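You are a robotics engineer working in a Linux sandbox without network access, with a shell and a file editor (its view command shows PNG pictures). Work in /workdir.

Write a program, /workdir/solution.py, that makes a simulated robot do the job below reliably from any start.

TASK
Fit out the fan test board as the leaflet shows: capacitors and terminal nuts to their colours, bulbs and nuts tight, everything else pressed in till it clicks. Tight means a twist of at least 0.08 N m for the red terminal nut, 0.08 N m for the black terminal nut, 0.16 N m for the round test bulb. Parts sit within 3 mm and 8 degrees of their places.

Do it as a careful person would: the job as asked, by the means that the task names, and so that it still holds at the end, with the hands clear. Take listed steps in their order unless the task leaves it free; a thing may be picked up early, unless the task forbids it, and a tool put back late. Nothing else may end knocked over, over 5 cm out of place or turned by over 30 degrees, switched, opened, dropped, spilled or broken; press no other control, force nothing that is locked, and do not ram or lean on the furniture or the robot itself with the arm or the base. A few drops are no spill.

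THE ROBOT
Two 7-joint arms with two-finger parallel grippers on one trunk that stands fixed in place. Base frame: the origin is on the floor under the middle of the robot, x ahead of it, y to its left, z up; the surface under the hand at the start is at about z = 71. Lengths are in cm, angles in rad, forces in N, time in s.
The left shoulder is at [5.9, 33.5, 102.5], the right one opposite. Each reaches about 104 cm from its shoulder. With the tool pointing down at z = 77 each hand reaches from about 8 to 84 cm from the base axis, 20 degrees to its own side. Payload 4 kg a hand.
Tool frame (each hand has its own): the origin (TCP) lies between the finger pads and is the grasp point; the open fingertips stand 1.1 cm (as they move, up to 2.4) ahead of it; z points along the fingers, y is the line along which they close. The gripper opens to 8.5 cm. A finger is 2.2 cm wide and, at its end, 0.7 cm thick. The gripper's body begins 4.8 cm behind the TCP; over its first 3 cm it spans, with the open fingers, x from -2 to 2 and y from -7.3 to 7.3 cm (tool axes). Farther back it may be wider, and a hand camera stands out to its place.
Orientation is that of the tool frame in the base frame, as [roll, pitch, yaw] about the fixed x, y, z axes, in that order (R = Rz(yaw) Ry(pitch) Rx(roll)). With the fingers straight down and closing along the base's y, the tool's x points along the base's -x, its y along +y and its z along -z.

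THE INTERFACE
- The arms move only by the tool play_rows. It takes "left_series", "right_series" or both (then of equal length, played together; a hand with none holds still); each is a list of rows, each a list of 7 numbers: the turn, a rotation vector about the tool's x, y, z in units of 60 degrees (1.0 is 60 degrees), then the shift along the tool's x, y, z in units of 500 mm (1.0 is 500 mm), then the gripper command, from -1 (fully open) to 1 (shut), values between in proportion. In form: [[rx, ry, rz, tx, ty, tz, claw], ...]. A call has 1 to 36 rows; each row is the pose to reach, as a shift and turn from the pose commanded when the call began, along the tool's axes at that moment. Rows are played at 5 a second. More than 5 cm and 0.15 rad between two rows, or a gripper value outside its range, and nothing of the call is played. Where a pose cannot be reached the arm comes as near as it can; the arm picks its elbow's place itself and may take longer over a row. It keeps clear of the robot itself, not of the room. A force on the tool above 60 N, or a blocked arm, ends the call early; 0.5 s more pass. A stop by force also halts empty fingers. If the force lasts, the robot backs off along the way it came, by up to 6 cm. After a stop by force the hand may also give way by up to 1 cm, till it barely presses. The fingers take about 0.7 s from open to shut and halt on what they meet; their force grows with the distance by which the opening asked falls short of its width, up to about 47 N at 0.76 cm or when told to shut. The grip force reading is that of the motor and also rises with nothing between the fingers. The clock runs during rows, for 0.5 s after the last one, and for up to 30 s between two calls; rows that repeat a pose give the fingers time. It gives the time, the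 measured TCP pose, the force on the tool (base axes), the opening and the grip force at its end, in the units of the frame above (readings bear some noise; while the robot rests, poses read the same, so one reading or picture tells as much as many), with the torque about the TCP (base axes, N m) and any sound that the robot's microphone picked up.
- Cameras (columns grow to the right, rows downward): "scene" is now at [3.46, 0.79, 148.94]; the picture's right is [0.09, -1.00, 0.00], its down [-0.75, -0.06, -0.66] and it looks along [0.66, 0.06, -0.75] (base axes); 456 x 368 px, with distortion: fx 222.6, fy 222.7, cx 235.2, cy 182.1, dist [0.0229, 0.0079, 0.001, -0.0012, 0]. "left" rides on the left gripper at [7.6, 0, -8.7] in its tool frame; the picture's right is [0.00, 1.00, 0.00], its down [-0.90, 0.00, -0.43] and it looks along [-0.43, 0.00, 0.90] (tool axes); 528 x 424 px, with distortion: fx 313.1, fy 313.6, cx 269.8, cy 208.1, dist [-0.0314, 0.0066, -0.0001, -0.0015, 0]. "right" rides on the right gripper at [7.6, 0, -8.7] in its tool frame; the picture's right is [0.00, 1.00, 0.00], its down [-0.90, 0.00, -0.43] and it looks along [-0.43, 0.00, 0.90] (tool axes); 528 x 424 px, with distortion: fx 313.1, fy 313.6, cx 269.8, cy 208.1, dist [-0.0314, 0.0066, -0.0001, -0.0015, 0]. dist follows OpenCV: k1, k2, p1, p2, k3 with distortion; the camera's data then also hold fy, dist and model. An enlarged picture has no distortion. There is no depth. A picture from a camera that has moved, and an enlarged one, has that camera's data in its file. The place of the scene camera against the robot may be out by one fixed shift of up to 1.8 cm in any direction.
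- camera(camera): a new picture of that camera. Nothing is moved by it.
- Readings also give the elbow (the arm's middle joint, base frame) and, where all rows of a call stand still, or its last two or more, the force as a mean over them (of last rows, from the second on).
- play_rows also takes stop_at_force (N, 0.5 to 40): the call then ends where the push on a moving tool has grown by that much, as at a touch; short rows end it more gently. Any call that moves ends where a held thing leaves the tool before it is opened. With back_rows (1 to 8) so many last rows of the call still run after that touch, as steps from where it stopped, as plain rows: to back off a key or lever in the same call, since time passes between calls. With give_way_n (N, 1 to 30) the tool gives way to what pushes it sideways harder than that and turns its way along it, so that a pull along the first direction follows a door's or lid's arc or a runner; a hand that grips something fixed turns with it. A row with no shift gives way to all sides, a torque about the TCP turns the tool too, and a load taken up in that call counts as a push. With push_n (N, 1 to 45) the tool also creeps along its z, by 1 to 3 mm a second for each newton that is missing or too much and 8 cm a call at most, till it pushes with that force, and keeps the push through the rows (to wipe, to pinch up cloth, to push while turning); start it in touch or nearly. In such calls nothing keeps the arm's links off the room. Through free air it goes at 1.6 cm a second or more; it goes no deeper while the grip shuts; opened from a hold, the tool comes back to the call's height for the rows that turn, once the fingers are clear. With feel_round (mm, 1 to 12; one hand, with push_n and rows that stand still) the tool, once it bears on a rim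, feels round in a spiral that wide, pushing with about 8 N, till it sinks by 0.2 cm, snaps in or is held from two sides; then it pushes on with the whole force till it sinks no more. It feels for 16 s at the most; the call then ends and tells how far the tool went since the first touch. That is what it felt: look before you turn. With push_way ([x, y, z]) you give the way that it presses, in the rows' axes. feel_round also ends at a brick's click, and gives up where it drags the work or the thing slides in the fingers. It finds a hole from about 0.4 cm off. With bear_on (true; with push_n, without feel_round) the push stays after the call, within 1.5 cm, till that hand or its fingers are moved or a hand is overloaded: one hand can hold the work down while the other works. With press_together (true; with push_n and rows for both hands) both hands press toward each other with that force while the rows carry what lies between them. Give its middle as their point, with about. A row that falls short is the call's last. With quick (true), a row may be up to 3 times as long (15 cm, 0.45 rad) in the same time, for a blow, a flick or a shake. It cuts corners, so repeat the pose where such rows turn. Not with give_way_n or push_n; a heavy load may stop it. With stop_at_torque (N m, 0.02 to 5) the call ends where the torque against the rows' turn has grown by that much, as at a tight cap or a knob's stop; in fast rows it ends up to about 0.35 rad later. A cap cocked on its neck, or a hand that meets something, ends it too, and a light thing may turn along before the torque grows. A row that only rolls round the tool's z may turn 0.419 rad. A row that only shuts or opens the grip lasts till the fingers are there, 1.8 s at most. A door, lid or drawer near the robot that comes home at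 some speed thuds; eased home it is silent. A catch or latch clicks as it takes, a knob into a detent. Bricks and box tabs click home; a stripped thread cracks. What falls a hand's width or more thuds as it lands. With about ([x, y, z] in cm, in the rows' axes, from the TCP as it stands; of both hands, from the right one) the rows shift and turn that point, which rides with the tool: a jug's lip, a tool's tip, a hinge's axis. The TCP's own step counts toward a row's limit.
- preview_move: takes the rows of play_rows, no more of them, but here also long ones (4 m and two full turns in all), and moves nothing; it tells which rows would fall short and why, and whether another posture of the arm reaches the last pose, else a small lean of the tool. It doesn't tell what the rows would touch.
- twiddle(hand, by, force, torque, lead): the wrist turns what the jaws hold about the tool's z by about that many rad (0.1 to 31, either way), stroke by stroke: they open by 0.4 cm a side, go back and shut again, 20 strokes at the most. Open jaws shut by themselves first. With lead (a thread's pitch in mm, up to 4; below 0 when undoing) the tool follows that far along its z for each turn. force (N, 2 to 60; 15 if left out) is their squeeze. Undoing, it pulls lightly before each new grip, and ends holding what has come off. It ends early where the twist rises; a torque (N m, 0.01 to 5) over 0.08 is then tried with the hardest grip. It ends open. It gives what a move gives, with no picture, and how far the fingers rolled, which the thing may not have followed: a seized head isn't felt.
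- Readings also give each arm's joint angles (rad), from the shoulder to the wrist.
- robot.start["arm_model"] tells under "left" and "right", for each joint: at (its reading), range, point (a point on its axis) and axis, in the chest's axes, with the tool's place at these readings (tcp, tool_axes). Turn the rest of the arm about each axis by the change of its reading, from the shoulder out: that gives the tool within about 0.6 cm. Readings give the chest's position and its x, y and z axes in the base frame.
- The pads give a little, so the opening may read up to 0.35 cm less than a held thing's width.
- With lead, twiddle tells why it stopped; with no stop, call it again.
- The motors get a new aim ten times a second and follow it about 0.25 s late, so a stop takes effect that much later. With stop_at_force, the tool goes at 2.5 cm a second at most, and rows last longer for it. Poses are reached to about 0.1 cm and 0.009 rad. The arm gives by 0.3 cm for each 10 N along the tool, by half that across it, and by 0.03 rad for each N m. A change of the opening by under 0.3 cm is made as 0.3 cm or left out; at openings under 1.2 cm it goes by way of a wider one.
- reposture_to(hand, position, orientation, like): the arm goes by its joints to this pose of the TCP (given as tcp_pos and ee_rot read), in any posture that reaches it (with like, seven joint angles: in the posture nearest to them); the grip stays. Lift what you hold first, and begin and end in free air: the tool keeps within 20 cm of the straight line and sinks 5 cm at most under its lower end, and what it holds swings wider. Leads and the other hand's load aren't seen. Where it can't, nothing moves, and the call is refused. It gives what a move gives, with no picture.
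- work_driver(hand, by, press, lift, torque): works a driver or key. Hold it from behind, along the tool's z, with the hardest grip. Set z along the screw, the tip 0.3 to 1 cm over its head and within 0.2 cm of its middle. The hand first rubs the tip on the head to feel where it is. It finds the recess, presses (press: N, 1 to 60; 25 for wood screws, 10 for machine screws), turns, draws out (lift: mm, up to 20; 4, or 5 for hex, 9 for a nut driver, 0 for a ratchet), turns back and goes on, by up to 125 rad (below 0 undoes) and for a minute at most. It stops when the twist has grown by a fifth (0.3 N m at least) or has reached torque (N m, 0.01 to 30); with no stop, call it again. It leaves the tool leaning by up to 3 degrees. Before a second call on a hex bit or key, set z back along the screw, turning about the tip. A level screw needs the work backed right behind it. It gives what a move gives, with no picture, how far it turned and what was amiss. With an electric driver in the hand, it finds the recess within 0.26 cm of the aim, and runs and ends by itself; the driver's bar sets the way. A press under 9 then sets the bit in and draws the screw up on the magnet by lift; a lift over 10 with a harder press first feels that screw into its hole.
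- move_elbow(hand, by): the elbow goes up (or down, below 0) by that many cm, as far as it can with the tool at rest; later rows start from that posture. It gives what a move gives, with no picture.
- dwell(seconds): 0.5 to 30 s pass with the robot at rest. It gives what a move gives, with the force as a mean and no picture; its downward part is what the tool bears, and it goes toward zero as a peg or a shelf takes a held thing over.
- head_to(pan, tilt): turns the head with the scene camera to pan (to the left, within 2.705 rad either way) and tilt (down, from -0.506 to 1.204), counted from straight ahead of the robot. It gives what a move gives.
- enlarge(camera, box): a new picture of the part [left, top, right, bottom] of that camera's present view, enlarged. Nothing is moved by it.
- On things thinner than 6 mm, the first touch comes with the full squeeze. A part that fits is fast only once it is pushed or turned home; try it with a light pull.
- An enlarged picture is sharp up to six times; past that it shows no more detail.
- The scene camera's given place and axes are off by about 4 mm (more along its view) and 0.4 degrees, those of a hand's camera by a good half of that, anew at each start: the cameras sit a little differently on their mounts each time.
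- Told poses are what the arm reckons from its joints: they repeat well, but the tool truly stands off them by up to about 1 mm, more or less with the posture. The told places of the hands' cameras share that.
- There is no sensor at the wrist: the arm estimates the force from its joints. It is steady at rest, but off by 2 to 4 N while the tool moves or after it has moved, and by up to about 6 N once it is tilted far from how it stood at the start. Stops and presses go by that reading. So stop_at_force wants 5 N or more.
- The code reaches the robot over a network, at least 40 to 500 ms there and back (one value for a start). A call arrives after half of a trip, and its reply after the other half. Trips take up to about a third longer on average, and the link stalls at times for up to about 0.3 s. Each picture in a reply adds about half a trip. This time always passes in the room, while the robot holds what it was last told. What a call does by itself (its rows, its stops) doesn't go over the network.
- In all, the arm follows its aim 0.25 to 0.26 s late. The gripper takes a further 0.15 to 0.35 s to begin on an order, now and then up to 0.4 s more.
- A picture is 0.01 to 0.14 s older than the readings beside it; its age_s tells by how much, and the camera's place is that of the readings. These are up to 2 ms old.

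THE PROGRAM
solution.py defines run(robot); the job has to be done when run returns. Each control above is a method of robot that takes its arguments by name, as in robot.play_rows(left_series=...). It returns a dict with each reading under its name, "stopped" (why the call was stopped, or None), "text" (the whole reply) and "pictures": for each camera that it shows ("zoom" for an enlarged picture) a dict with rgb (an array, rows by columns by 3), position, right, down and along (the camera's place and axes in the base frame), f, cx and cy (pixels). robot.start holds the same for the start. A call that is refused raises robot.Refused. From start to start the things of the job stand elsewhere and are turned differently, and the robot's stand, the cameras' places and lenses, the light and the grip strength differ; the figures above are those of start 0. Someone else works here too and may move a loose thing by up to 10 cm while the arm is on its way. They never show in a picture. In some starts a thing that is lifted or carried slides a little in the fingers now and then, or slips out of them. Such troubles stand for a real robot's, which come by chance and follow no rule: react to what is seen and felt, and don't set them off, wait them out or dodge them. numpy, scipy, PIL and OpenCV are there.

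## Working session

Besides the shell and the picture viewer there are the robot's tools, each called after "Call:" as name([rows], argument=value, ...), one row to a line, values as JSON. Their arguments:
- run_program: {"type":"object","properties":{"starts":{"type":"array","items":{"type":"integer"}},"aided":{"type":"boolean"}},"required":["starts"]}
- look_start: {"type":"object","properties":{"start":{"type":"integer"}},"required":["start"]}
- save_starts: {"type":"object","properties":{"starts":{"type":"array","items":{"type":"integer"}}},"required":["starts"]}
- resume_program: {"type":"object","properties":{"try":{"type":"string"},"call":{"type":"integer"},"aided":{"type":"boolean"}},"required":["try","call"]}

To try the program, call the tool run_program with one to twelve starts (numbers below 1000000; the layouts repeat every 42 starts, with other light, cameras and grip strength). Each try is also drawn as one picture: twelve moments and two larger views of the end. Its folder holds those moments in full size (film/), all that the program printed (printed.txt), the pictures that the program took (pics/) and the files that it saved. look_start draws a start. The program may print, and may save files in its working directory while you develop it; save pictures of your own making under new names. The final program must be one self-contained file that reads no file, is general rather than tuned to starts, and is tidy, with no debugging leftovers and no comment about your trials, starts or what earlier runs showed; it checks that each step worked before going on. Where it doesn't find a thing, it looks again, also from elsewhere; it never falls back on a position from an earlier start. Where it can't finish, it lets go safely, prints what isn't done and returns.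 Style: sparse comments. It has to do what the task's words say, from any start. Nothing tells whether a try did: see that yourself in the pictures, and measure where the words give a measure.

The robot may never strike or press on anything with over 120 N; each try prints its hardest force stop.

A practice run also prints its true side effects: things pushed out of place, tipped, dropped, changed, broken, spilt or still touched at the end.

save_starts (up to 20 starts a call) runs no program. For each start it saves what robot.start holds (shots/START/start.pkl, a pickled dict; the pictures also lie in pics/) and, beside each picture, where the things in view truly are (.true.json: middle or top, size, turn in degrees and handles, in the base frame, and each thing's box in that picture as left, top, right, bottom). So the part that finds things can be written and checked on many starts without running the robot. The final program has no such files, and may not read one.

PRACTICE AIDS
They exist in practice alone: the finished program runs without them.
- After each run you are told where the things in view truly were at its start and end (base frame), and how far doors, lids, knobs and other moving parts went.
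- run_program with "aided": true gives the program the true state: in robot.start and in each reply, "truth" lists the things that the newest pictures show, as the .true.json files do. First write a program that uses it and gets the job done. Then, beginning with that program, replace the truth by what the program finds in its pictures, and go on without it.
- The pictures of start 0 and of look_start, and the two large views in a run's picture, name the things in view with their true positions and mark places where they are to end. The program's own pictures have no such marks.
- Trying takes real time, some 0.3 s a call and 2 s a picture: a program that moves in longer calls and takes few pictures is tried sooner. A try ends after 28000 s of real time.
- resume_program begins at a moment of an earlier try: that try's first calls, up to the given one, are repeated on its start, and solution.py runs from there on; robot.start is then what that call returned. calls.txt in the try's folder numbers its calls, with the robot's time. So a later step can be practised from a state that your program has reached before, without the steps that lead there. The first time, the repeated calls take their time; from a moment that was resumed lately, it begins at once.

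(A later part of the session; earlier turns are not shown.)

```bash
cd /workdir; sed -n 262,282p dev/g_job.py; cat dev/d_arm.py; cat dev/z_debug.py; cat dev/mk.py
```

```text
        if not (taker.creep(goal @ shift(z=-2)) and taker.creep(goal, 0.3) and self.shut(taker, part, step.grasp)):
            taker.move(goal @ shift(z=-12), 1.5)
            taker.park(relief)
            part.bad_holds.append(step.grasp)
            raise Setback(f"the {taker.side} hand missed the {part.kind.name}")
        self.let_go(giver)
        giver.move(giver.T @ shift(z=-10), 1.2)
        giver.park(relief)
        self.check_grasp(taker)

    def set_down(self, arm, step, relief):
        part = arm.part
        self.go(arm, moved(step.T @ arm.grasp.G, 2.5 * EZ), relief)
        self.check_grasp(arm)
        if arm.creep(moved(step.T @ arm.grasp.G, 0.5 * EZ)):
            arm.creep(moved(step.T @ arm.grasp.G, -0.6 * EZ), 0.12, 6)
        part.T, part.held = moved(arm.load, EZ * (step.T - arm.load)[2, 3]), False
        self.let_go(arm, 0.5)
        self.draw_out(arm)

    def put_aside(self, arm):


# ---------------------------------------------------------------- arms

class Setback(Exception):
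    """A step did not work; the part is to be tried afresh."""


class Missing(Setback):
    """A part is nowhere to be seen."""


def zyz(R):
    return (np.arctan2(R[..., 1, 2], R[..., 0, 2]), np.arccos(R[..., 2, 2].clip(-1, 1)),
            np.arctan2(R[..., 2, 1], -R[..., 2, 0]))


class Linkage:
    """Closed-form kinematics of one arm, taken as ball, hinge and ball."""

    SWIVELS = np.radians([0, 12, 24, 36, 48, 60, 72])

    def __init__(self, model, chest):
        points, axes = np.array(model["point"]), np.array(model["axis"])
        self.shoulder = np.array([*points[0, :2], points[1, 2]]) + chest
        self.side = np.sign(self.shoulder[1])
        self.upper, self.fore = np.linalg.norm(points[3] - points[1]), np.linalg.norm(points[5] - points[3])
        self.hand = np.linalg.norm(model["tcp"] - points[5])
        self.limits = np.array(model["range"])[:, 1]
        R, self.signs = np.eye(3), []
        for k, (axis, q) in enumerate(zip(axes, model["at"])):
            self.signs.append(np.sign((R.T @ axis)[1 if k % 2 else 2]))
            R = turn(unit(axis) * q) @ R
        self.signs = np.array(self.signs)
        self.mount = R.T @ np.array(model["tool_axes"]).T

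    def forward(self, q):
        """The tool's pose, the elbow and the wrist."""
        R, frames = np.eye(3), []
        for k in range(7):
            R = R @ about(EY if k % 2 else EZ, q[..., k] * self.signs[k])
            frames.append(R)
        elbow = self.shoulder + frames[2][..., 2] * self.upper
        wrist = elbow + frames[4][..., 2] * self.fore
        return pose(R @ self.mount, wrist + R[..., 2] * self.hand), elbow, wrist

    def is_usual(self, q):
        """Whether the joints stand as solve would have them: the wrist not folded over, the shoulder not wound up."""
        return q[5] * self.signs[5] > -0.7 and q[1] * self.signs[1] > -0.3 and np.all(np.abs(q[[0, 2]]) < 2.9)

    def solve(self, T):
        """For each tool pose, the easiest joint angles and their strain; 1 or more is out of reach."""
        T = np.asarray(T).reshape(-1, 1, 4, 4)
        line = T[..., :3, 3] - T[..., :3, 2] * self.hand - self.shoulder
        length = np.linalg.norm(line, axis=-1, keepdims=True)
        span, line = length.clip(20, self.upper + self.fore - 0.01), line / length
        up = unit(EZ - line * line[..., 2:])
        out = np.cos(self.SWIVELS)[:, None] * up + np.sin(self.SWIVELS)[:, None] * self.side * np.cross(up, line)
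        cos = (self.upper ** 2 + span ** 2 - self.fore ** 2) / (2 * self.upper * span)
        u = line * cos + out * np.sqrt(1 - cos ** 2)
        f, n = unit(line * span - u * self.upper), np.cross(out, line)
        U, F = (np.stack([np.cross(n, a), n, a], -1) for a in (u, f))
        q = np.stack([*zyz(U), np.arccos((u * f).sum(-1).clip(-1, 1)),
                      *zyz(np.swapaxes(F, -1, -2) @ T[..., :3, :3] @ self.mount.T)], -1) * self.signs
        room = self.limits - np.abs(q)
        strain = np.max([(length[..., 0] - self.upper - self.fore + 5.5) / 4 + 0 * room[..., 0],
                         (0.45 - room[..., 5]) / 0.35, (0.6 - np.abs(q[..., 5])) / 0.35, (0.4 - room[..., 3]) / 0.3,
                         (0.65 - room[..., 6]) / 0.45, (0.65 - room[..., 4]) / 0.4, (0.5 - room[..., 1]) / 0.4,
                         (0.35 - np.abs(q[..., 1])) / 0.25], 0).clip(0)
        best = (strain + 0.5 * (self.SWIVELS - 0.1) ** 2).argmin(1)
        rows = np.arange(len(q))
        return q[rows, best], strain[rows, best]


FINGERS_DOWN = np.diag([1.0, -1, -1])
ROW_SHIFT, ROW_TURN = 4.0, 0.13


def line_to(start, goal, step=ROW_SHIFT):
    length, turned = gap(start, goal)
    n = int(max(length / step, turned / ROW_TURN)) + 1
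    return [between(start, goal, k / n) for k in range(1, n + 1)]


class Arm:
    """An arm with its gripper and its camera; part and grasp tell what it holds, and how."""

    def __init__(self, robot, side, readings):
        self.robot, self.side, self.readings = robot, side, readings
        self.link = Linkage(robot.start["arm_model"][side], np.array(robot.start["chest position"]))
        self.lens = robot.start["pictures"][side]
        self.mount, self.balance = inv(self.T) @ told_pose(self.lens), np.ones(3)
        self.rest = pose(FINGERS_DOWN, (36, 48 * self.link.side, 102))
        self.opening, self.clicked = 8.5, False
        self.part = self.grasp = self.planned = None

    def reading(self, name):
        return np.array(self.readings[f"{self.side}_{name}"])

    @property
    def T(self):
        return pose(Rotation.from_euler("xyz", self.reading("ee_rot")).as_matrix(), self.reading("tcp_pos"))

    @property
    def width(self):
        return float(self.reading("gripper_width"))

    @property
    def load(self):
        """The pose of the held part."""
        return self.T @ inv(self.grasp.G)

    @property
    def pinches(self):
        return self.width > max(0.5, self.opening + 0.15, self.grasp.width - 1.3)

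    @property
    def blind(self):
        return hand_shape(round(self.width, 1)), self.T

    def call(self, control, **arguments):
        try:
            reply = getattr(self.robot, control)(**arguments)
        except self.robot.Refused as refusal:
            note('REFUSED', control, refusal)  #D
            raise Setback(f"{control} was refused: {refusal}") from None
        self.readings.update(reply)
        called(self, control, arguments, reply)  #D
        self.clicked |= any(sound in str(reply.get("heard")) for sound in ("snap", "click"))
        if self.part and (not self.pinches or "left the tool" in str(reply["stopped"])):
            raise Setback(f"the {self.part.kind.name} slipped")
        return reply

    def play(self, poses, **options):
        """Takes the tool through the poses; gives why it did not get to the end, or None."""
        for k in range(0, len(poses), 36):
            steps = inv(self.T) @ np.array(poses[k:k + 36])
            rows = np.c_[rotvec(steps[:, :3, :3]) / (60 * DEG), steps[:, :3, 3] / 50,
                         np.full(len(steps), 1 - min(self.opening, 8.5) / 4.25)]
            reply = self.call("play_rows", **{self.side + "_series": rows.tolist()}, **options)
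            if reply["stopped"] or any("out of reach" in key for key in reply):
                return reply["stopped"] or "out of reach"
        return None

    def move(self, goal, step=ROW_SHIFT, **options):
        return self.play(line_to(self.T, goal, step), **options)

    def creep(self, goal, step=0.5, force=8):
        """Goes straight to the goal or till it touches something; tells whether it got there."""
        return not self.move(goal, step, stop_at_force=force) or gap(self.T, goal)[0] < 0.25

    def grip(self, opening):
        self.opening = opening
        self.play([self.T])

    def push(self, force, poses, **options):
        """Goes through the poses while pressing straight down."""
        return self.play(poses, push_n=force, push_way=(-self.T[2, :3]).tolist(), **options)

    def ease(self):
        self.push(3, [self.T] * 7)

    def cloud(self):
        clouds = [hand_cloud(round(2 * w) / 2, 0.0) for w in (self.width, self.width if self.part else self.opening)]
        if self.part:
            clouds.append(apply(inv(self.grasp.G), self.part.shape.points))
        return np.float32(np.vstack(clouds))

    def path(self, goal, relief):
        """Poses along which the joints turn evenly, raised so as to pass over everything."""
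        start, share = self.T, np.linspace(0, 1, 61)
        joints = self.reading("joint angles")
        swept = self.link.forward(joints + share[:, None] * (self.link.solve(goal)[0][0] - joints))[0]
        first, last = inv(swept[0]) @ start, inv(swept[-1]) @ goal
        P = np.array([T @ between(first, last, t) for T, t in zip(swept, share)])
        run = np.cumsum([0] + [np.dot(gap(A, B), (1, 12)) for A, B in zip(P, P[1:])])
        least = P[:, 2, 3] + relief.lift(P, self.cloud())
        P[:, 2, 3] = np.maximum(P[:, 2, 3], ((least - 1e3 * (least < P[:, 2, 3] + 1e-3))
                                             - 0.7 * (np.abs(run - run[:, None]) - 1).clip(0)).max(1))
        rows = np.cumsum([0] + [max(np.divide(gap(A, B), (ROW_SHIFT, ROW_TURN))) + 1e-6 for A, B in zip(P, P[1:])])
        marks = np.interp(np.linspace(0, rows[-1], int(rows[-1]) + 2), rows, np.arange(len(P)) * (1 - 1e-9))
        poses = [between(P[int(m)], P[int(m) + 1], m % 1) for m in marks]
        if gap(start, P[0])[0] > 0.3:
            poses = line_to(start, P[0], 3) + poses
        return poses + line_to(P[-1], goal, 2)

    def travel(self, goal, relief):
        """Goes to the goal through free air; tells whether it got there."""
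        for attempt in range(3):
            if attempt == 2 or not self.link.is_usual(self.reading("joint angles")):
                self.unwind(goal, relief)
            why = self.play(self.path(goal, relief))
            if why and why != "out of reach":
                raise Setback(f"the {self.side} arm was stopped on its way: {why}")
            if np.all(np.less(gap(self.T, goal), (0.6, 0.04))):
                return True
        return False

    def unwind(self, goal, relief):
        """Changes, well above the bench, to the posture that suits the goal."""
        def aloft(T):
            return moved(T, EZ * relief.lift(T, self.cloud(), 9))

        self.move(aloft(self.T))
        self.move(aloft(moved(self.T, (self.rest - self.T)[:3, 3] * 0.5)))
        goal = aloft(goal)
        with contextlib.suppress(self.robot.Refused):
            self.readings.update(self.robot.reposture_to(
                hand=self.side, position=goal[:3, 3].tolist(), like=self.link.solve(goal)[0][0].tolist(),
                orientation=Rotation.from_matrix(goal[:3, :3]).as_euler("xyz").tolist()))
        note('UNWIND', self.side, gap(self.T, goal), self.reading('joint angles'), self.link.solve(goal))  #D

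    def rise(self, relief):
        """Goes straight up till the hand and its load are above whatever is near."""
        lift = relief.lift(self.T, self.cloud(), 0.5)
        if lift > 0.2:
            self.move(moved(self.T, EZ * lift), 1.5)

    def park(self, relief):
        if gap(self.T, self.rest)[0] > 3:
            self.travel(self.rest, relief)

    def viewpoint(self, eye, target, relief, roll=0):
        """A tool pose with the camera at or near eye and the target well clear of the fingers in its picture."""
        eyes = eye + np.outer(np.arange(0, 25, 4), unit((self.link.shoulder - eye) * (1, 1, 0)))
        R = np.array([swing(EZ, target - e) for e in eyes])[:, None] @ yaws(10) @ swing([0, -0.25, 1], EZ)
        tools = (pose(R, eyes[:, None]) @ inv(self.mount)).reshape(-1, 4, 4)
        strain, turned = self.link.solve(tools)[1], np.arccos((tools[:, :3, 0] @ about(EZ, roll * DEG)[:, 0]).clip(-1, 1))
        cost = 2 * strain + 10 * (strain > 0.85) + turned + 0.5 * np.repeat(np.arange(len(eyes)), 36)
        handy = np.argsort(cost)[:40]
        lift = relief.lift(tools[handy], self.cloud())
        k = (cost[handy] + 0.5 * lift).argmin()
        return moved(tools[handy[k]], EZ * lift[k])

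    def view(self, centre=None, radius=0.0, blinds=()):
        """A picture from the hand: all of it, or an enlarged one of what lies within radius of centre."""
        if centre is None:
            picture = self.call("camera", camera=self.side)["pictures"][self.side]
        else:
            x, y, depth = apply(inv(self.T @ self.mount), centre)
            scale, size = self.lens["f"] / max(depth, 1), np.array(self.lens["rgb"].shape[1::-1])
            half = size * np.clip(radius * scale / size[1], 1 / 12, 1 / 2)
            middle = np.clip((x * scale + self.lens["cx"], y * scale + self.lens["cy"]), half, size - half)
            box = [int(v) for v in (*(middle - half), *(middle + half))]
            picture = self.call("enlarge", camera=self.side, box=box)["pictures"]["zoom"]
        return View(picture, self.T @ self.mount, self.balance, [self.blind, *blinds])


# DEBUG
import os, pickle, sys, time, glob, traceback
np.set_printoptions(suppress=True, precision=2, linewidth=250)
STATE = dict(calls=0, time=0.0, snaps=0, log=None, robot=None)
def eul(T): return Rotation.from_matrix(T[:3, :3]).as_euler('xyz', degrees=True).round(1)
def note(*a):
    if STATE['log']:
        print(f"{STATE['time']:7.1f}", *[round(float(x), 2) if isinstance(x, (float, np.floating)) else x for x in a], file=STATE['log'], flush=True)
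def begin(robot):
    STATE.update(log=open('log.txt', 'w'), calls_log=open('mycalls.txt', 'w'), robot=robot, time=robot.start['time'], t0=time.time())
    os.makedirs('dbg', exist_ok=True)
def called(arm, control, arguments, reply):
    STATE['time'] = reply.get('time', STATE['time'])
    if control in ('camera', 'enlarge'):
        STATE['truth'] = reply.get('truth'); return
    extra = {k: v for k, v in reply.items() if not k.startswith(('time', 'stopped', 'text', 'pictures', 'truth', 'chest', 'head', 'left_', 'right_', 'left joints allow', 'right joints allow'))}
    args = {k: (len(v) if k.endswith('series') else np.round(v, 2).tolist() if not isinstance(v, str) else v) for k, v in arguments.items()}
    r = lambda n: reply.get(arm.side + '_' + n)
    print(f"{STATE['time']:7.1f}", control, args, 'p', r('tcp_pos'), 'F', r('contact_force'), 'M', r('moment'), 'w', r('gripper_width'), r('grasp_force'), 'q', r('joint angles'), (reply['stopped'] or '')[:110], extra or '', file=STATE['calls_log'], flush=True)
    if (extra and extra != {'heard': 'snap'} and 'sank and bears' not in str(reply['stopped'])) or (reply['stopped'] and not any(w in reply['stopped'] for w in ('as much as was asked', 'sank and bears'))): note('    !', arm.side, control, (reply['stopped'] or '')[:110], extra or '')
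def plan_note(job, step):
    if step.action:
        tool = None if step.T is None else step.T @ step.grasp.G
        note(' >', step.action, step.arm.side, round(float(step.cost), 1), 'w', step.grasp and float(step.grasp.width), '' if tool is None else (tool[:3, 3].round(1), 'tilt', round(angle(tool[:3, 2], -EZ) / DEG)), step.slack)
def snap(tag, views, items, others=None):
    for v in views:
        im = np.clip(v.rgb[..., ::-1], 0, 255).astype('u1').copy()
        for sh, T in items:
            if sh is LEAFLET: continue
            seen = open_edges(sh, T, v, in_line(sh, T, v, items if others is None else others), 1); P, M, role, _ = sh.contour(apply(inv(T), v.eye))
            for q, r in zip(v.project(apply(T, P[seen])), role[seen]):
                cv2.circle(im, (int(q[0] * 16), int(q[1] * 16)), 16 if len(views) == 1 else 8, [0, (255, 255, 0), (0, 255, 255), (0, 255, 0)][r], -1, cv2.LINE_AA, 4)
        STATE['snaps'] += 1
        name = f"dbg/{STATE['time']:06.1f}_{STATE['snaps']:03d}_{tag}"
        cv2.imwrite(name + '.jpg', im)
        if len(views) == 1 or tag == 'inspect':
            names = {id(k.shape): k.name for k in KINDS.values()}; names.update({id(BOARD): 'board', id(LEAFLET): 'leaflet', id(MATS['left']): 'left', id(MATS['right']): 'right'})
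            blind = lambda s: names.get(id(s)) or next(round(w / 10, 1) for w in range(90) if hand_shape.cache_info() and abs(s.corners[0][:, 1].max() + w / 20) < 0.03)
            pickle.dump(dict(png=cv2.imencode('.jpg', np.clip(v.rgb, 0, 255).astype('u1'), [1, 97])[1], f=v.f, centre=v.centre, T=v.T, blinds=[(blind(s), T) for s, T in v.blinds], items=[(names[id(s)], T) for s, T in items], others=[(names[id(s)], T) for s, T in others or []], truth=STATE.get('truth')), open(name + '.pkl', 'wb'))
def dump(f):
    b = f.bench
    return dict(board=b.board, origin=b.origin, mats=b.mats, parts=[(p.T, p.bay, p.last_seen, p.setbacks) for p in b.parts], jobs=[(None if j.part is None else b.parts.index(j.part), j.done) for j in f.jobs], arms=[(a.mount, a.balance, a.opening, a.lens | dict(rgb=a.lens['rgb'].shape)) for a in f.arms], job=None, time=STATE['time'])
def checkpoint(f, job):
    k = (f.jobs + [None]).index(job)
    note('=====', k, job, 'cpu', round(time.process_time()), 'real', round(time.time() - STATE['t0']))
    pickle.dump(dump(f), open(f'dbg/state{k:02d}.pkl', 'wb'))
def restore(f):
    if not CFG.get('state') or f.robot.start['time'] < 1: return False
    d, b = pickle.load(open(CFG['state'], 'rb')), f.bench
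    b.board, b.origin, b.mats = d['board'], d['origin'], d['mats']
    for p, v in zip(b.parts, d['parts']): p.T, p.bay, p.last_seen, p.setbacks = v
    for j, (k, done) in zip(f.jobs, d['jobs']): j.part, j.done = None if k is None else b.parts[k], done
    for a, v in zip(f.arms, d['arms']): a.mount, a.balance, a.opening = v[:3]
    return True
def skip(job):
    only = CFG.get('only', {}).get(int(round(STATE['robot'].start['left_tcp_pos'][0] * 100)))
    return job.done or (only is not None and not any(w in job.kind.name for w in only.split()))
_run = run
def run(robot):
    try: _run(robot)
    except Exception: note(traceback.format_exc()); print('CRASH', traceback.format_exc()[-300:])
    note('END cpu', round(time.process_time()), 'real', round(time.time() - STATE['t0']))
def print(*a, **k):
    import builtins
    if 'file' in k: builtins.print(*a, **k)
    else: note(*a)
#!/usr/bin/env python3
"""mk.py [final] [start=kinds ...] [state=path]"""
import sys,re,pickle,py_compile
src=''.join(open(f'/workdir/dev/{f}.py').read() for f in 'a_geom b_models c_vision d_arm e_bench f_plan g_job'.split())
if 'final' in sys.argv:
    src=''.join(l for l in src.splitlines(True) if not l.rstrip().endswith('#D'))
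    src=re.sub(r'\n{4,}','\n\n\n',src)
else:
    cfg={'only':{}}
    for a in sys.argv[1:]:
        k,v=a.split('=')
        if k.isdigit(): cfg['only'][int(round(pickle.load(open(f'/workdir/shots/{k}/start.pkl','rb'))['left_tcp_pos'][0]*100))]=v.replace(',',' ')
        else: cfg[k]=v
    src+=open('/workdir/dev/z_debug.py').read()+f'CFG = {cfg!r}\n'
open('/workdir/solution.py','w').write(src); py_compile.compile('/workdir/solution.py',doraise=True); print(len(src.splitlines()),'lines')
```

```bash
cd /workdir; cat dev/f_plan.py
```

```text
# ---------------------------------------------------------------- grasps and routes

@functools.lru_cache(None)
def hand_cloud(width, slack):
    """Points on the hand when its fingers stand slack off a part of this width; the coarsest come first."""
    corners, rest = [], []
    boxes = hand_boxes(width + 2 * slack)
    for k, (size, centre, R) in enumerate(boxes + hand_boxes(width)[0:12:6]):
        finger, pad = k < 12 or k >= len(boxes), k % 6 < 2 and k < 12 or k >= len(boxes)
        half = size / 2 + (0 if pad else 0.15 if finger else 0.5)
        counts = np.ceil(2 * half / (0.45 if pad else 1.1 if finger else 2.6)).astype(int) + 1
        steps = np.array(list(itertools.product(*[np.linspace(-1, 1, n) for n in counts])))
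        outer = (np.abs(steps) == 1).sum(1)
        P = centre + steps * half @ R.T
        shown = (P[:, 2] > -21) & (P[:, 2] > -0.5 if k >= len(boxes) else True)
        corners.append(P[shown & (outer == 3)])
        rest.append(P[shown & (outer < 3) & (outer >= (2 if finger else 1))])
    return np.float32(np.vstack(corners + rest))


def hand_distance(width, P):
    """How far the points, given in the tool frame, keep from the hand."""
    P = np.float32(P)
    P[..., 1] = np.abs(P[..., 1])
    return np.min([(np.abs((P - np.float32(c)) @ np.float32(R)) - np.float32(size / 2)).max(-1).min(-1)
                   for size, c, R in hand_boxes(width)[6:]], 0)


class Relief:
    """A height map of the bench, also grown sideways by some margins."""

    CELL, SIZE = 0.1, np.array([800, 1300])
    MARGINS = ((0.1, 0.12, np.inf), (0.3, 0.2, 1.2), (0.55, 0.25, 0.35))

    def __init__(self, bench, *skip):
        self.corner = bench.origin[:2, 3] - (32, 62)
        self.top = np.full(self.SIZE, bench.table, np.float32)
        for shape, T in bench.things(*skip):
            for planes, corners in zip(shape.hulls, shape.corners):
                V, n = (apply(T, corners)[:, :2] - self.corner) / self.CELL, planes[:, :3] @ T[:3, :3].T
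                low, high = (np.int32(v).clip(0, self.SIZE - 1) for v in (V.min(0), V.max(0) + 2))
                x, y = (self.corner[k] + self.CELL * np.arange(low[k], high[k]) - T[k, 3] for k in (0, 1))
                roof, floor = np.full((2, len(x), len(y)), 999.0) * [[[1]], [[-1]]]
                for (a, b, c), d in zip(n, planes[:, 3]):
                    z = T[2, 3] - (a * x[:, None] + b * y + d) / (c if abs(c) > 1e-4 else 1e-4)
                    np.minimum(roof, z, roof) if c > -1e-4 else np.maximum(floor, z, floor)
                cells = self.top[low[0]:high[0], low[1]:high[1]]
                np.maximum(cells, np.where(roof >= floor, roof, 0), cells, casting="unsafe")
        self.layers = [cv2.dilate(self.top, cv2.getStructuringElement(cv2.MORPH_ELLIPSE, (2 * round(r / self.CELL) + 1,) * 2))
                       for r, _, _ in self.MARGINS]
        self.wide = cv2.dilate(self.top, np.ones((31, 31), np.uint8))

    def cells(self, P):
        i, j = (np.int32((P[..., k] - np.float32(self.corner[k])) / self.CELL + 0.5).clip(0, self.SIZE[k] - 1) for k in (0, 1))
        return i * int(self.SIZE[1]) + j

    def crowding(self, T, cloud):
        """The cost of how near the cloud comes to things at each pose; infinite if it touches."""
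        cost = np.zeros(len(T))
        for k in range(0, len(T), 400):
            P = apply(np.float32(T[k:k + 400]), cloud)
            cells = self.cells(P)
            for layer, (_, above, price) in reversed(list(zip(self.layers, self.MARGINS))):
                cost[k:k + 400][(P[..., 2] < layer.take(cells) + above).any(1)] = price
        return cost

    def lift(self, T, cloud, room=1.5):
        """How far each pose has to rise to pass over everything with room to spare."""
        P = apply(np.float32(T), cloud)
        return (self.wide.take(self.cells(P)) + room - P[..., 2]).max(-1).clip(0)


class Grasps:
    """Tool poses in a part's frame, with the width between the pads and how poor each hold is."""

    def __init__(self, G, width, flaw):
        self.G, self.width, self.flaw = (np.array(a, float) for a in (G, width, flaw))

    def __getitem__(self, k):
        return Grasps(self.G[k], self.width[k], self.flaw[k])

    def __len__(self):
        return len(self.G)


# Per pair of faces: closing axis, width, height of their middle, half extents, least share under the pads, flaw.
JAWS = {"rocker": [(EX, 4.0, 1.3, (0, 1.05, 1.25), 0, 0), (EY, 2.2, 1.3, (1.95, 0, 1.25), 0, 0),
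                   (EZ, 3.1, 1.55, (1.0, 0.8, 0), 0.6, 2.5)],
        "regulator": [(EX, 4.0, 1.3, (0, 2.15, 1.25), 0, 0), (EY, 4.4, 1.3, (1.95, 0, 1.25), 0, 0)],
        "knob": [(EY, 2.54, 0.85, (0, 0, 0.75), 0.5, 0), (EZ, 1.8, 0.9, (0.8, 0.8, 0), 0.5, 1)],
        "lens": [(EY, 1.7, 1.5, (0, 0, 0.5), 0.6, 0), (EY, 1.2, 0.5, (0, 0, 0.4), 0.6, 0.3),
                 (EZ, 2.6, 1.3, (0.3, 0.3, 0), 0.8, 2.5)],
        "capacitor": [(EY, 2.4, 2.2, (0, 0, 2.2), 0.2, 0), (EZ, 4.6, 2.3, (0.8, 0.8, 0), 0.6, 1)],
        "fuse": [(EX, 4.6, 0.7, (0, 0.7, 0.4), 0.6, 0), (EY, 2.0, 0.7, (2.0, 0, 0.4), 0.3, 0),
                 (EY, 1.2, 1.75, (1.4, 0, 0.35), 0.45, 0.6), (EZ, 3.5, 0.65, (1.1, 0.3, 0), 0.8, 3.5)],
        "link": [(EX, 3.2, 1.1, (0, 0.45, 0.85), 0.45, 0), (EY, 1.4, 1.1, (1.35, 0, 0.85), 0.25, 0),
                 (EZ, 3.5, 0.45, (1.0, 0.3, 0), 0.9, 3.5)],
        "nut": [(EY, 2.44, 0.8, (0, 0, 0.8), 0.45, 0), (EZ, 1.6, 0.8, (0.8, 0.8, 0), 0.5, 1)],
        "bulb": [(EY, 4.5, 5.35, (0.7, 0, 0.7), 1, 0), (EY, 2.6, 1.4, (0, 0, 0.9), 0.6, 0)]}


@functools.lru_cache(None)
def grasps_of(family):
    shape, found = next(k.shape for k in KINDS.values() if k.family == family), []
    for axis, width, height, half, least, flaw in JAWS[family]:
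        patch = np.unique(np.array(list(itertools.product(np.linspace(-1, 1, 13), repeat=3))) * half, axis=0)
        tip, own = fingertip(width), []
        fingers = np.array(list(itertools.product(np.linspace(-1.2, 1.2, 9), (width / 2, -width / 2),
                                                  tip + 0.1 - np.arange(0, 4, 0.3))))
        fingers = np.vstack([fingers, hand_cloud(width, 0.0)[:120]])
        for a in np.arange(0, 360, 15) * DEG:
            R = frame(about(axis, a) @ (EX if axis is EZ else -EZ), axis)
            u, _, v = (patch @ R).T
            for depth, aside in itertools.product((0.35, 0.6, 0.85, 1.1, 1.4, 1.8, 2.3), np.arange(-3, 4) * 0.45):
                within = np.abs(u - aside) < 1.06
                front = v[within].min(initial=9) + depth
                under = within & (v < front)
                if under.mean() >= max(least, 0.01) and front < v.max() + 0.9:
                    G = pose(R, height * EZ + R @ (aside, 0, front - tip))
                    if shape.distance(apply(G, fingers)).min() > -0.04:
                        off = 0.3 * abs(u[under].mean() - aside) + 0.1 * abs(aside) + 0.15 / (front - v[under].mean())
                        own.append((G, np.hypot(u[under].std(), v[under].std()), off + 1.2 * (depth < 0.5)))
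        firmest = min(0.7, max(o[1] for o in own))
        found += [(G, width, flaw + off + 2 * max(0, 1 - firm / firmest) ** 2) for G, firm, off in own]
    return Grasps(*zip(*found))


def single(grasp):
    return Grasps([grasp.G], [grasp.width], [grasp.flaw])


class Step:
    """A move with a part: what to do, by which arm, with which grasp, where; and the cost of its whole route."""

    def __init__(self, cost=np.inf, action=None, arm=None, grasp=None, T=None, slack=0.5):
        self.cost, self.arm, self.grasp, self.T, self.slack = cost, arm, grasp, T, slack
        self.action = action if np.isfinite(cost) else None

    def __lt__(self, other):
        return self.cost < other.cost


GAZE = np.array([-0.43, 0, 0.903])
HANDOVER, SET_DOWN = 2.2, 2.6


def straight_up(T):
    """The way out from between a tool's fingers that is nearest to upward."""
    y = T[..., :3, 1]
    return unit(EZ - y * y[..., 2:])


def hold_costs(arm, relief, poses, grasps, lean=50, care=1.0, slacks=(0.5, 0.3, 0.17)):
    """The cost of each grasp on the part at each pose, and the slack that the fingers may have there."""
    T = poses[:, None] @ grasps.G
    tilt, slant = np.arccos(-T[..., 2, 2].clip(-1, 1)) / DEG, np.arccos(-(T[..., 2, :3] @ GAZE).clip(-1, 1)) / DEG
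    cost = grasps.flaw + care * (0.6 * (tilt / 40) ** 2 + 0.5 * ((slant - 40).clip(0) / 25) ** 2) + 4 * T[..., 2, 1] ** 2
    cost[(tilt > lean) | (np.abs(T[..., 2, 1]) > 0.55)] = np.inf
    slack, use = np.zeros(cost.shape), np.isfinite(cost)
    if use.any():
        strain = arm.link.solve(T[use])[1]
        cost[use] += np.where(strain < 0.85, 1.3 * strain ** 2, np.inf)
    for width in np.unique(grasps.width):
        use = np.isfinite(cost) & (grasps.width == width)
        U, crowd, room = T[use], np.full(use.sum(), np.inf), np.zeros(use.sum())
        for k, s in enumerate(slacks):
            cloud, todo = hand_cloud(width, s), np.nonzero(crowd > 0.7 * k * k)[0]
            todo = todo[np.isfinite(relief.crowding(U[todo], cloud[:160]))]
            price = relief.crowding(U[todo], cloud) + 0.7 * k * k
            aslant = np.abs(U[todo, 2, 1]) > 0.1
            above = U[todo[aslant]]
            above[:, :3, 3] += 1.2 * straight_up(above)
            price[aslant] += relief.crowding(above, cloud)
            better = price < crowd[todo]
            crowd[todo[better]], room[todo[better]] = price[better], s
        cost[use] += crowd
        slack[use] = room
    return cost, slack


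def relay(kind, givers, giving, takers, taking):
    """The cheapest way to pass the part between two hands: the cost, the giver's index and the taker's grasp."""
    twins = kind.twins[::6] if kind.round else kind.twins
    i, j = (np.argsort(c)[:n][np.isfinite(np.sort(c)[:n])] for c, n in ((giving, 90), (taking, 90)))
    i, j, k = (a.ravel() for a in np.meshgrid(i, j, np.arange(len(twins))))
    offset = inv(givers.G[i]) @ twins[k] @ takers.G[j]
    apart = np.arccos(offset[:, 2, 2].clip(-1, 1)) / DEG
    bound = giving[i] + taking[j] + HANDOVER + ((apart - 115) / 70) ** 2
    order = np.array([n for n in np.argsort(bound) if apart[n] > 74], int)
    best = np.inf, None, None
    for batch in np.split(order, np.arange(250, len(order), 250)):
        if not len(batch) or bound[batch[0]] > best[0] - 0.1:
            break
        for a, b in set(zip(givers.width[i[batch]], takers.width[j[batch]])):
            n, cloud = batch[(givers.width[i[batch]] == a) & (takers.width[j[batch]] == b)], hand_cloud(b, 0.45)
            n = n[hand_distance(a, apply(offset[n], cloud[:160])) > 0.2][:40]
            if len(n):
                room = np.minimum(hand_distance(a, apply(offset[n], cloud)),
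                                  hand_distance(a + 0.8, apply(offset[n], hand_cloud(b, 0.0))) + 0.1)
                cost = np.where(room > 0.2, bound[n] + 3 * (0.6 - room).clip(0), np.inf)
                m = n[cost.argmin()]
                if cost.min() < best[0]:
                    best = cost.min(), i[m], Grasps(twins[k[m]] @ takers.G[j[m]], b, takers.flaw[j[m]])
    return best


class Planner:
    """Finds the cheapest route for a part: straight in, through the other hand, or by way of a free spot."""

    def __init__(self, arms, bench, part, job, *without):
        self.arms, self.bench, self.part, self.kind, self.job = arms, bench, part, part.kind, job
        self.relief, self.grasps, self.ends = Relief(bench, part, *without), grasps_of(part.kind.family), {}
        self.here = next((arm.T for arm in arms if arm.part is part), part.T)[:3, 3]
        for bad in part.bad_holds:
            alike = (self.grasps.width == bad.width) & (np.abs(self.grasps.G[:, 2, 2] - bad.G[2, 2]) < 0.25)
            self.grasps = Grasps(self.grasps.G, self.grasps.width, self.grasps.flaw + 0.7 * alike)

    def other(self, arm):
        return self.arms[self.arms[0] is arm]

    def seating(self, arm, grasps):
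        """The cost of fitting the part with each grasp, and the best of the poses that come to the same."""
        poses, family = self.bench.board @ self.job.seat @ self.kind.twins, self.kind.family
        cost = hold_costs(arm, self.relief, poses, grasps, 9 if family == "nut" else 47, 2.0, (0.35,))[0]
        pinch = grasps.G[:, :3, 3] + grasps.G[:, :3, 2] * (fingertip(grasps.width) - 0.7)[:, None]
        cost += grasps.flaw + 0.8 * np.linalg.norm(pinch[:, :2], axis=1)
        if family in ("nut", "bulb"):
            ahead = np.mean([np.roll(cost, k, 0).clip(None, 12) for k in range(7)], 0)
            cost = np.where(np.isfinite(np.roll(cost, 3, 0)), (cost + ahead) / 2, np.inf)
        return cost.min(0), poses[cost.argmin(0)]

    def clearing(self):
        """A level spot on the table or a mat, near the part and with room around it."""
        relief, top = self.relief, self.relief.top
        spots = apply(self.bench.origin, np.array([(x, y, 0) for x in np.arange(-18, 9) for y in np.arange(-44, 45)]))
        steps = cv2.morphologyEx(top, cv2.MORPH_GRADIENT, np.ones((3, 3), np.uint8))
        level, room = (cv2.distanceTransform(np.uint8(free), cv2.DIST_L2, 5).take(relief.cells(spots)) * relief.CELL
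                       for free in (steps < 0.2, top < self.bench.table + 1.2))
        cost = (5 * (self.kind.shape.reach + 0.5 - level).clip(0) - room.clip(0, 6.5) + 20 * (room == 0)
                + 0.06 * np.linalg.norm(spots - self.here, axis=1) + 0.2 * (np.abs(spots[:, 0] - 53) - 10).clip(0))
        spots[:, 2] = top.take(relief.cells(spots))
        return spots[cost.argmin()]

    def resting(self, rest, spot):
        """The part in this rest on the spot, in twelve turns."""
        R, shape = yaws(30) @ rest, self.kind.shape
        return pose(R, spot + EZ * ((shape.middle - shape.points) @ rest[2]).max() - R @ shape.middle)

    def seat_costs(self):
        return {arm: self.seating(arm, self.grasps)[0] for arm in self.arms}

    def stands(self):
        """Where the part may be stood upright, and the cost of going on from there."""
        plate = apply(self.bench.board, np.array([-6.8, -2.5, 0]))
        is_free = np.ptp(self.relief.top.take(self.relief.cells(grid(plate, self.kind.shape.reach + 0.7, 0.15)))) < 0.1
        poses = self.resting(UPRIGHT, plate if is_free else self.clearing)
        poses = poses[:12 * (self.kind.family in ("rocker", "regulator", "knob", "capacitor", "nut"))]
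        onward = np.full(len(poses), np.inf)
        for arm in self.arms:
            good = np.argsort(self.seat_costs[arm])[:40]
            cost = hold_costs(arm, self.relief, poses, self.grasps[good], slacks=(0.5,))[0] + self.seat_costs[arm][good]
            onward = np.minimum(onward, cost.min(1))
        return poses, SET_DOWN + (np.minimum(onward, np.roll(onward, 6)) if not self.kind.round else
                                  np.full(len(poses), onward.min(initial=np.inf)))

    def standing(self, arm, grasps):
        poses, onward = self.stands
        if not len(poses):
            return np.full(len(grasps), np.inf), np.zeros((len(grasps), 4, 4))
        cost = hold_costs(arm, self.relief, poses, grasps, 47, 1.5, (0.5,))[0] + onward[:, None]
        return cost.min(0), poses[cost.argmin(0)]

    def ending(self, arm):
        """For each grasp, the cost of going on without another handover."""
        if arm not in self.ends:
            cost = self.seat_costs[arm].copy()
            if cost.min() > SET_DOWN + self.seat_costs[self.other(arm)].min() - 1:
                firm = np.nonzero(self.grasps.flaw < 0.8)[0]
                cost[firm] = np.minimum(cost[firm], self.standing(arm, self.grasps[firm])[0])
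            self.ends[arm] = cost
        return self.ends[arm]

    def onward(self, arm, grasps, costs):
        """Of these grasps at these costs, the one with the cheapest route: its index and the step that follows."""
        other = self.other(arm)
        cost, poses = self.seating(arm, grasps)
        k = (cost + costs).argmin()
        best = Step(cost[k] + costs[k], "insert", arm, grasps[k], poses[k]), k
        if best[0].cost > costs.min() + SET_DOWN + 0.5:
            cost, poses = self.standing(arm, grasps)
            k = (cost + costs).argmin()
            best = min(best, (Step(cost[k] + costs[k], "set down", arm, grasps[k], poses[k]), k))
        if best[0].cost > costs.min() + HANDOVER + 0.5:
            cost, k, taken = relay(self.kind, grasps, costs, self.grasps, self.ending(other))
            best = min(best, (Step(cost, "hand over", other, taken), k))
        if best[0].cost > costs.min() + 2 * HANDOVER + self.ending(arm).min() + 1.5:
            level = np.round(self.grasps.G[:, 2, 2], 2)
            middle = [np.where((level == z) & (self.grasps.width == w), self.grasps.flaw, np.inf).argmin()
                      for z in (1, 0.87, 0.5, 0) for w in np.unique(self.grasps.width)]
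            for m in set(middle):
                between_hands = self.grasps[[m]]
                cost, k, taken = relay(self.kind, grasps, costs, between_hands, between_hands.flaw)
                if cost + HANDOVER < best[0].cost:
                    cost = relay(self.kind, between_hands, np.array([cost]), self.grasps, self.ending(arm))[0]
                    best = min(best, (Step(cost, "hand over", other, taken), k))
        return best

    def picks(self, arm, T):
        """The ways for an arm to take the part where it lies."""
        if self.kind.round and abs(T[2, 2]) < 0.995:
            T = pose(frame(T[:3, 2], np.cross(EZ, T[:3, 2])), T[:3, 3])
        poses = T @ self.kind.twins
        cost, slack = hold_costs(arm, self.relief, poses, self.grasps)
        twin = cost.argmin(0)
        cost, slack = cost.min(0), slack[twin, np.arange(len(twin))]
        use = np.argsort(cost)[:min(150, np.isfinite(cost).sum())]
        return self.grasps[use], cost[use], poses[twin[use]], slack[use]

    def from_rest(self, T):
        best = Step()
        for arm in self.arms:
            grasps, costs, poses, slack = self.picks(arm, T)
            if len(costs) and costs.min() < best.cost:
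                step, k = self.onward(arm, grasps, costs)
                if step < best:
                    best = Step(step.cost, "pick", arm, grasps[k], poses[k], slack[k])
        return best

    def from_hand(self, arm):
        """The next step with the held part; a grasp that is nearly as planned goes on as planned."""
        step = self.onward(arm, single(arm.grasp), np.zeros(1))[0]
        if np.all(np.less(gap(arm.grasp.G, arm.planned.G), (0.35, 0.12))):
            planned = self.onward(arm, single(arm.planned), np.full(1, 1.5))[0] if step.cost > HANDOVER else step
            step = min(step, planned)
        return step

    def aside(self, arm, grasp):
        """How to put the part down out of the way, in whichever rest is easiest."""
        poses = []
        for rest in self.kind.rests:
            spun = rest @ yaws(5 if self.kind.round else 180)
            poses.append(self.resting(spun[(spun[:, 2] @ grasp.G[:3, 2]).argmin()], self.clearing))
        if self.kind.name == "bulb":
            holders = [self.bench.mats["left"] @ shift(*at, self.kind.in_holder) for at in HOLDERS["bulb"]]
            poses += [T @ self.kind.twins for T in holders
                      if self.relief.top.take(self.relief.cells(T[:3, 3])) < T[2, 3] + 3]
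        poses = np.vstack(poses)
        cost = hold_costs(arm, self.relief, poses, single(grasp), 60, slacks=(0.5,))[0][:, 0]
        return Step(cost.min(), "set down", arm, grasp, poses[cost.argmin()])

    def to_clearing(self):
        """How to take the part only to put it down elsewhere."""
        best = Step()
        for arm in self.arms:
            grasps, costs, poses, slack = self.picks(arm, self.part.T)
            for k in range(min(5, len(costs))):
                cost = costs[k] + self.aside(arm, grasps[k]).cost
                best = min(best, Step(cost, "shift", arm, grasps[k], poses[k], slack[k]))
        return best

    def nudge(self):
        """A push with shut fingers that slides the part free: the arm, where the tool starts, and its way."""
        T, shape, crowded = self.part.T, self.kind.shape, Relief(self.bench)
        skin, tip = apply(T, shape.skin[:, :3]), Grasps([shift(z=-fingertip(0))], [0], [0])
        best = np.inf, None, None, None

        def caught(way):
            return (skin[:, 2] < self.relief.top.take(self.relief.cells(skin + way)) - 0.25).sum()

        for heading, arm in itertools.product(yaws(22.5), self.arms):
            lean = unit(np.cross(self.part.centre - arm.link.shoulder, EZ))
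            R = (about(lean, np.array([0, 20, 35]) * DEG)[:, None] @ heading @ yaws(90) @ FINGERS_DOWN).reshape(-1, 3, 3)
            places = np.array(list(itertools.product(-np.arange(1, 5, 0.25), (0, -0.6, 0.6), (-0.45, 0.1))))
            starts = pose(R, (self.part.centre + places @ heading.T)[:, None]).reshape(-1, 4, 4)
            cost = hold_costs(arm, crowded, starts, tip, slacks=(0.0,))[0][:, 0]
            cost += np.repeat(np.abs(places) @ (1, 1, 0) + places[:, 2], len(R))
            start = starts[cost.argmin()] @ tip.G[0]
            for far in (1.0, 2.0, 3.2):
                ways = np.outer(np.arange(0.2, far + 0.3, 0.2), heading[:, 0])
                if (cost.min() > best[0] or not np.isfinite(cost.min()) or max(map(caught, ways)) > caught(0) + 1
                        or np.isinf(self.relief.crowding(start + pose(None, ways) - np.eye(4), hand_cloud(0, 0.0))).any()):
                    break
                after = min(self.picks(a, moved(T, far * heading[:, 0]))[1].min(initial=8) for a in self.arms)
                best = min(best, (cost.min() + after + 0.3 * far, arm, start, ways[-1]), key=lambda plan: plan[0])
        return best[1:]

    def meeting(self, giver, held, taker, taken):
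        """Where to hold the part so that the other hand can take it."""
        zs = held.G[:3, 2], taken.G[:3, 2]
        own = frame(zs[0] - zs[1], zs[0] + zs[1] + 1e-3 * held.G[:3, 0])
        lines = [about(EZ, a * DEG) @ about(EX, b * DEG) @ EY * -giver.link.side for a in (-30, 0, 30) for b in (-20, 0, 20)]
        R = (np.array([frame(line, -EZ) for line in lines])[:, None] @ yaws(20)).reshape(-1, 3, 3) @ own.T
        R = R[np.maximum(R[:, 2] @ zs[0], R[:, 2] @ zs[1]) < 0.15]
        spots = apply(self.bench.origin, np.array([(x, y, 4) for x in (-9, -2) for y in (-23, -11, 0, 11, 23)]))
        T = pose(R, spots[:, None] - R @ self.kind.shape.middle).reshape(-1, 4, 4)
        hands = (giver, held, (0, 7)), (taker, taken, (0, 13))

        def strain(T):
            worst = np.array([arm.link.solve(T @ g.G @ shift(z=-back))[1] for arm, g, backs in hands for back in backs])
            return np.where(worst.max(0) < 0.85, (worst ** 2).sum(0), np.inf)

        T = T[np.argsort(strain(T))[:200]]
        T[:, 2, 3] += np.max([self.relief.lift(T @ g.G @ shift(z=-back), hand_cloud(float(g.width), 0.5))
                              for _, g, backs in hands for back in backs], 0)
        centre = apply(T, self.kind.shape.middle[None])[:, 0]
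        below = self.relief.top.take(self.relief.cells(centre))
        cost = strain(T) + 0.06 * (centre[:, 2] - below) + 0.4 * (below > self.bench.table + 3)
        return T[cost.argmin()] if np.isfinite(cost.min()) else None


def centred(width, z, tilts):
    """Tool poses that pinch a part's axis at height z from above, leaning by each of the tilts."""
    R = about(EY, np.array(tilts) * DEG) @ FINGERS_DOWN
    return Grasps(pose(R, z * EZ - R[:, :, 2] * (fingertip(width) - 0.9)), np.full(len(R), width), np.zeros(len(R)))


def strokes(arm, relief, T, grasps, slack):
    """The handiest stroke that screws in a part standing at T: its cost, the grasp, and the part's first and last turn."""
    poses = T @ pose(about(EZ, -np.arange(24) * 15 * DEG))
    cost, best = hold_costs(arm, relief, poses, grasps, 47, 1.0, (slack,))[0], (np.inf, None, 0, 0)
    for k in range(len(grasps)):
        wrist = arm.link.solve(poses @ grasps.G[k])[0][:, 6]
        for first in range(24):
            run = (first + np.arange(21)) % 24
            fine = np.isfinite(cost[run, k]) & (np.abs(np.diff(wrist[run], prepend=wrist[first])) < 1)
            for n in range(3, np.argmin([*fine, False]) + 1):
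                price = cost[run[:n], k].max() + 14 / n
                if price < best[0]:
                    best = price, grasps[k], -first * 15 * DEG, -(first + n - 1) * 15 * DEG
    return best


class Job:
    """A place on the board and its kind of part. The heights are those of the part's foot: when it is home,
    when it meets the rim, and how far below that it has surely entered."""

    def __init__(self, name, x, y, home, rim, entry, pitch=0.0):
        self.kind, self.seat, self.pitch = KINDS[name], shift(x, y, home), pitch
        self.depth, self.entry = rim - home, entry
        self.part, self.done = None, False

    def __str__(self):
        return f"{self.kind.name} at ({self.seat[0, 3]:.1f}, {self.seat[1, 3]:.1f}) on the board"


def jobs():
    """The steps of the leaflet, in order."""
    return [*[Job("rocker", 0, y, -1.1, 0, 0.3) for y in BAYS],
            Job("regulator", 0, 11.2, -1.1, 0, 0.3),
            Job("knob", 0, 11.2, 1.6, 2.7, 0.5),
            Job("lens", 0, 5, -1.0, 0, 0.45),
            *[Job(c + " capacitor", ROW, y, 0, 1.4, 0.5) for c, y in zip(RING_COLOURS, BAYS)],
            *[Job("fuse", -ROW, y, 1.4, 2.5, 0.3) for y in FUSE_BAYS],
            *[Job("link", -ROW, y, 0, 1.3, 0.5) for y in BAYS[:2]],
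            *[Job(c + " nut", -ROW, y, 0.7, 2.1, 0.55, 0.12) for c, y in zip(("red", "black"), BAYS[2:])],
            *[Job("bulb", ROW, y, 0.8, 2.95, 0.7, 0.36) for y in SOCKETS]]
```

```bash
cd /workdir; python3 dev/mk.py 0=rocker,regulator,knob 1=link 3=capacitor 5=white,lens 7=fuse 16=fuse,link 17=lens,nut 15=bulb 9=nut,bulb 14=link,capacitor
```

```text
2283 lines
```

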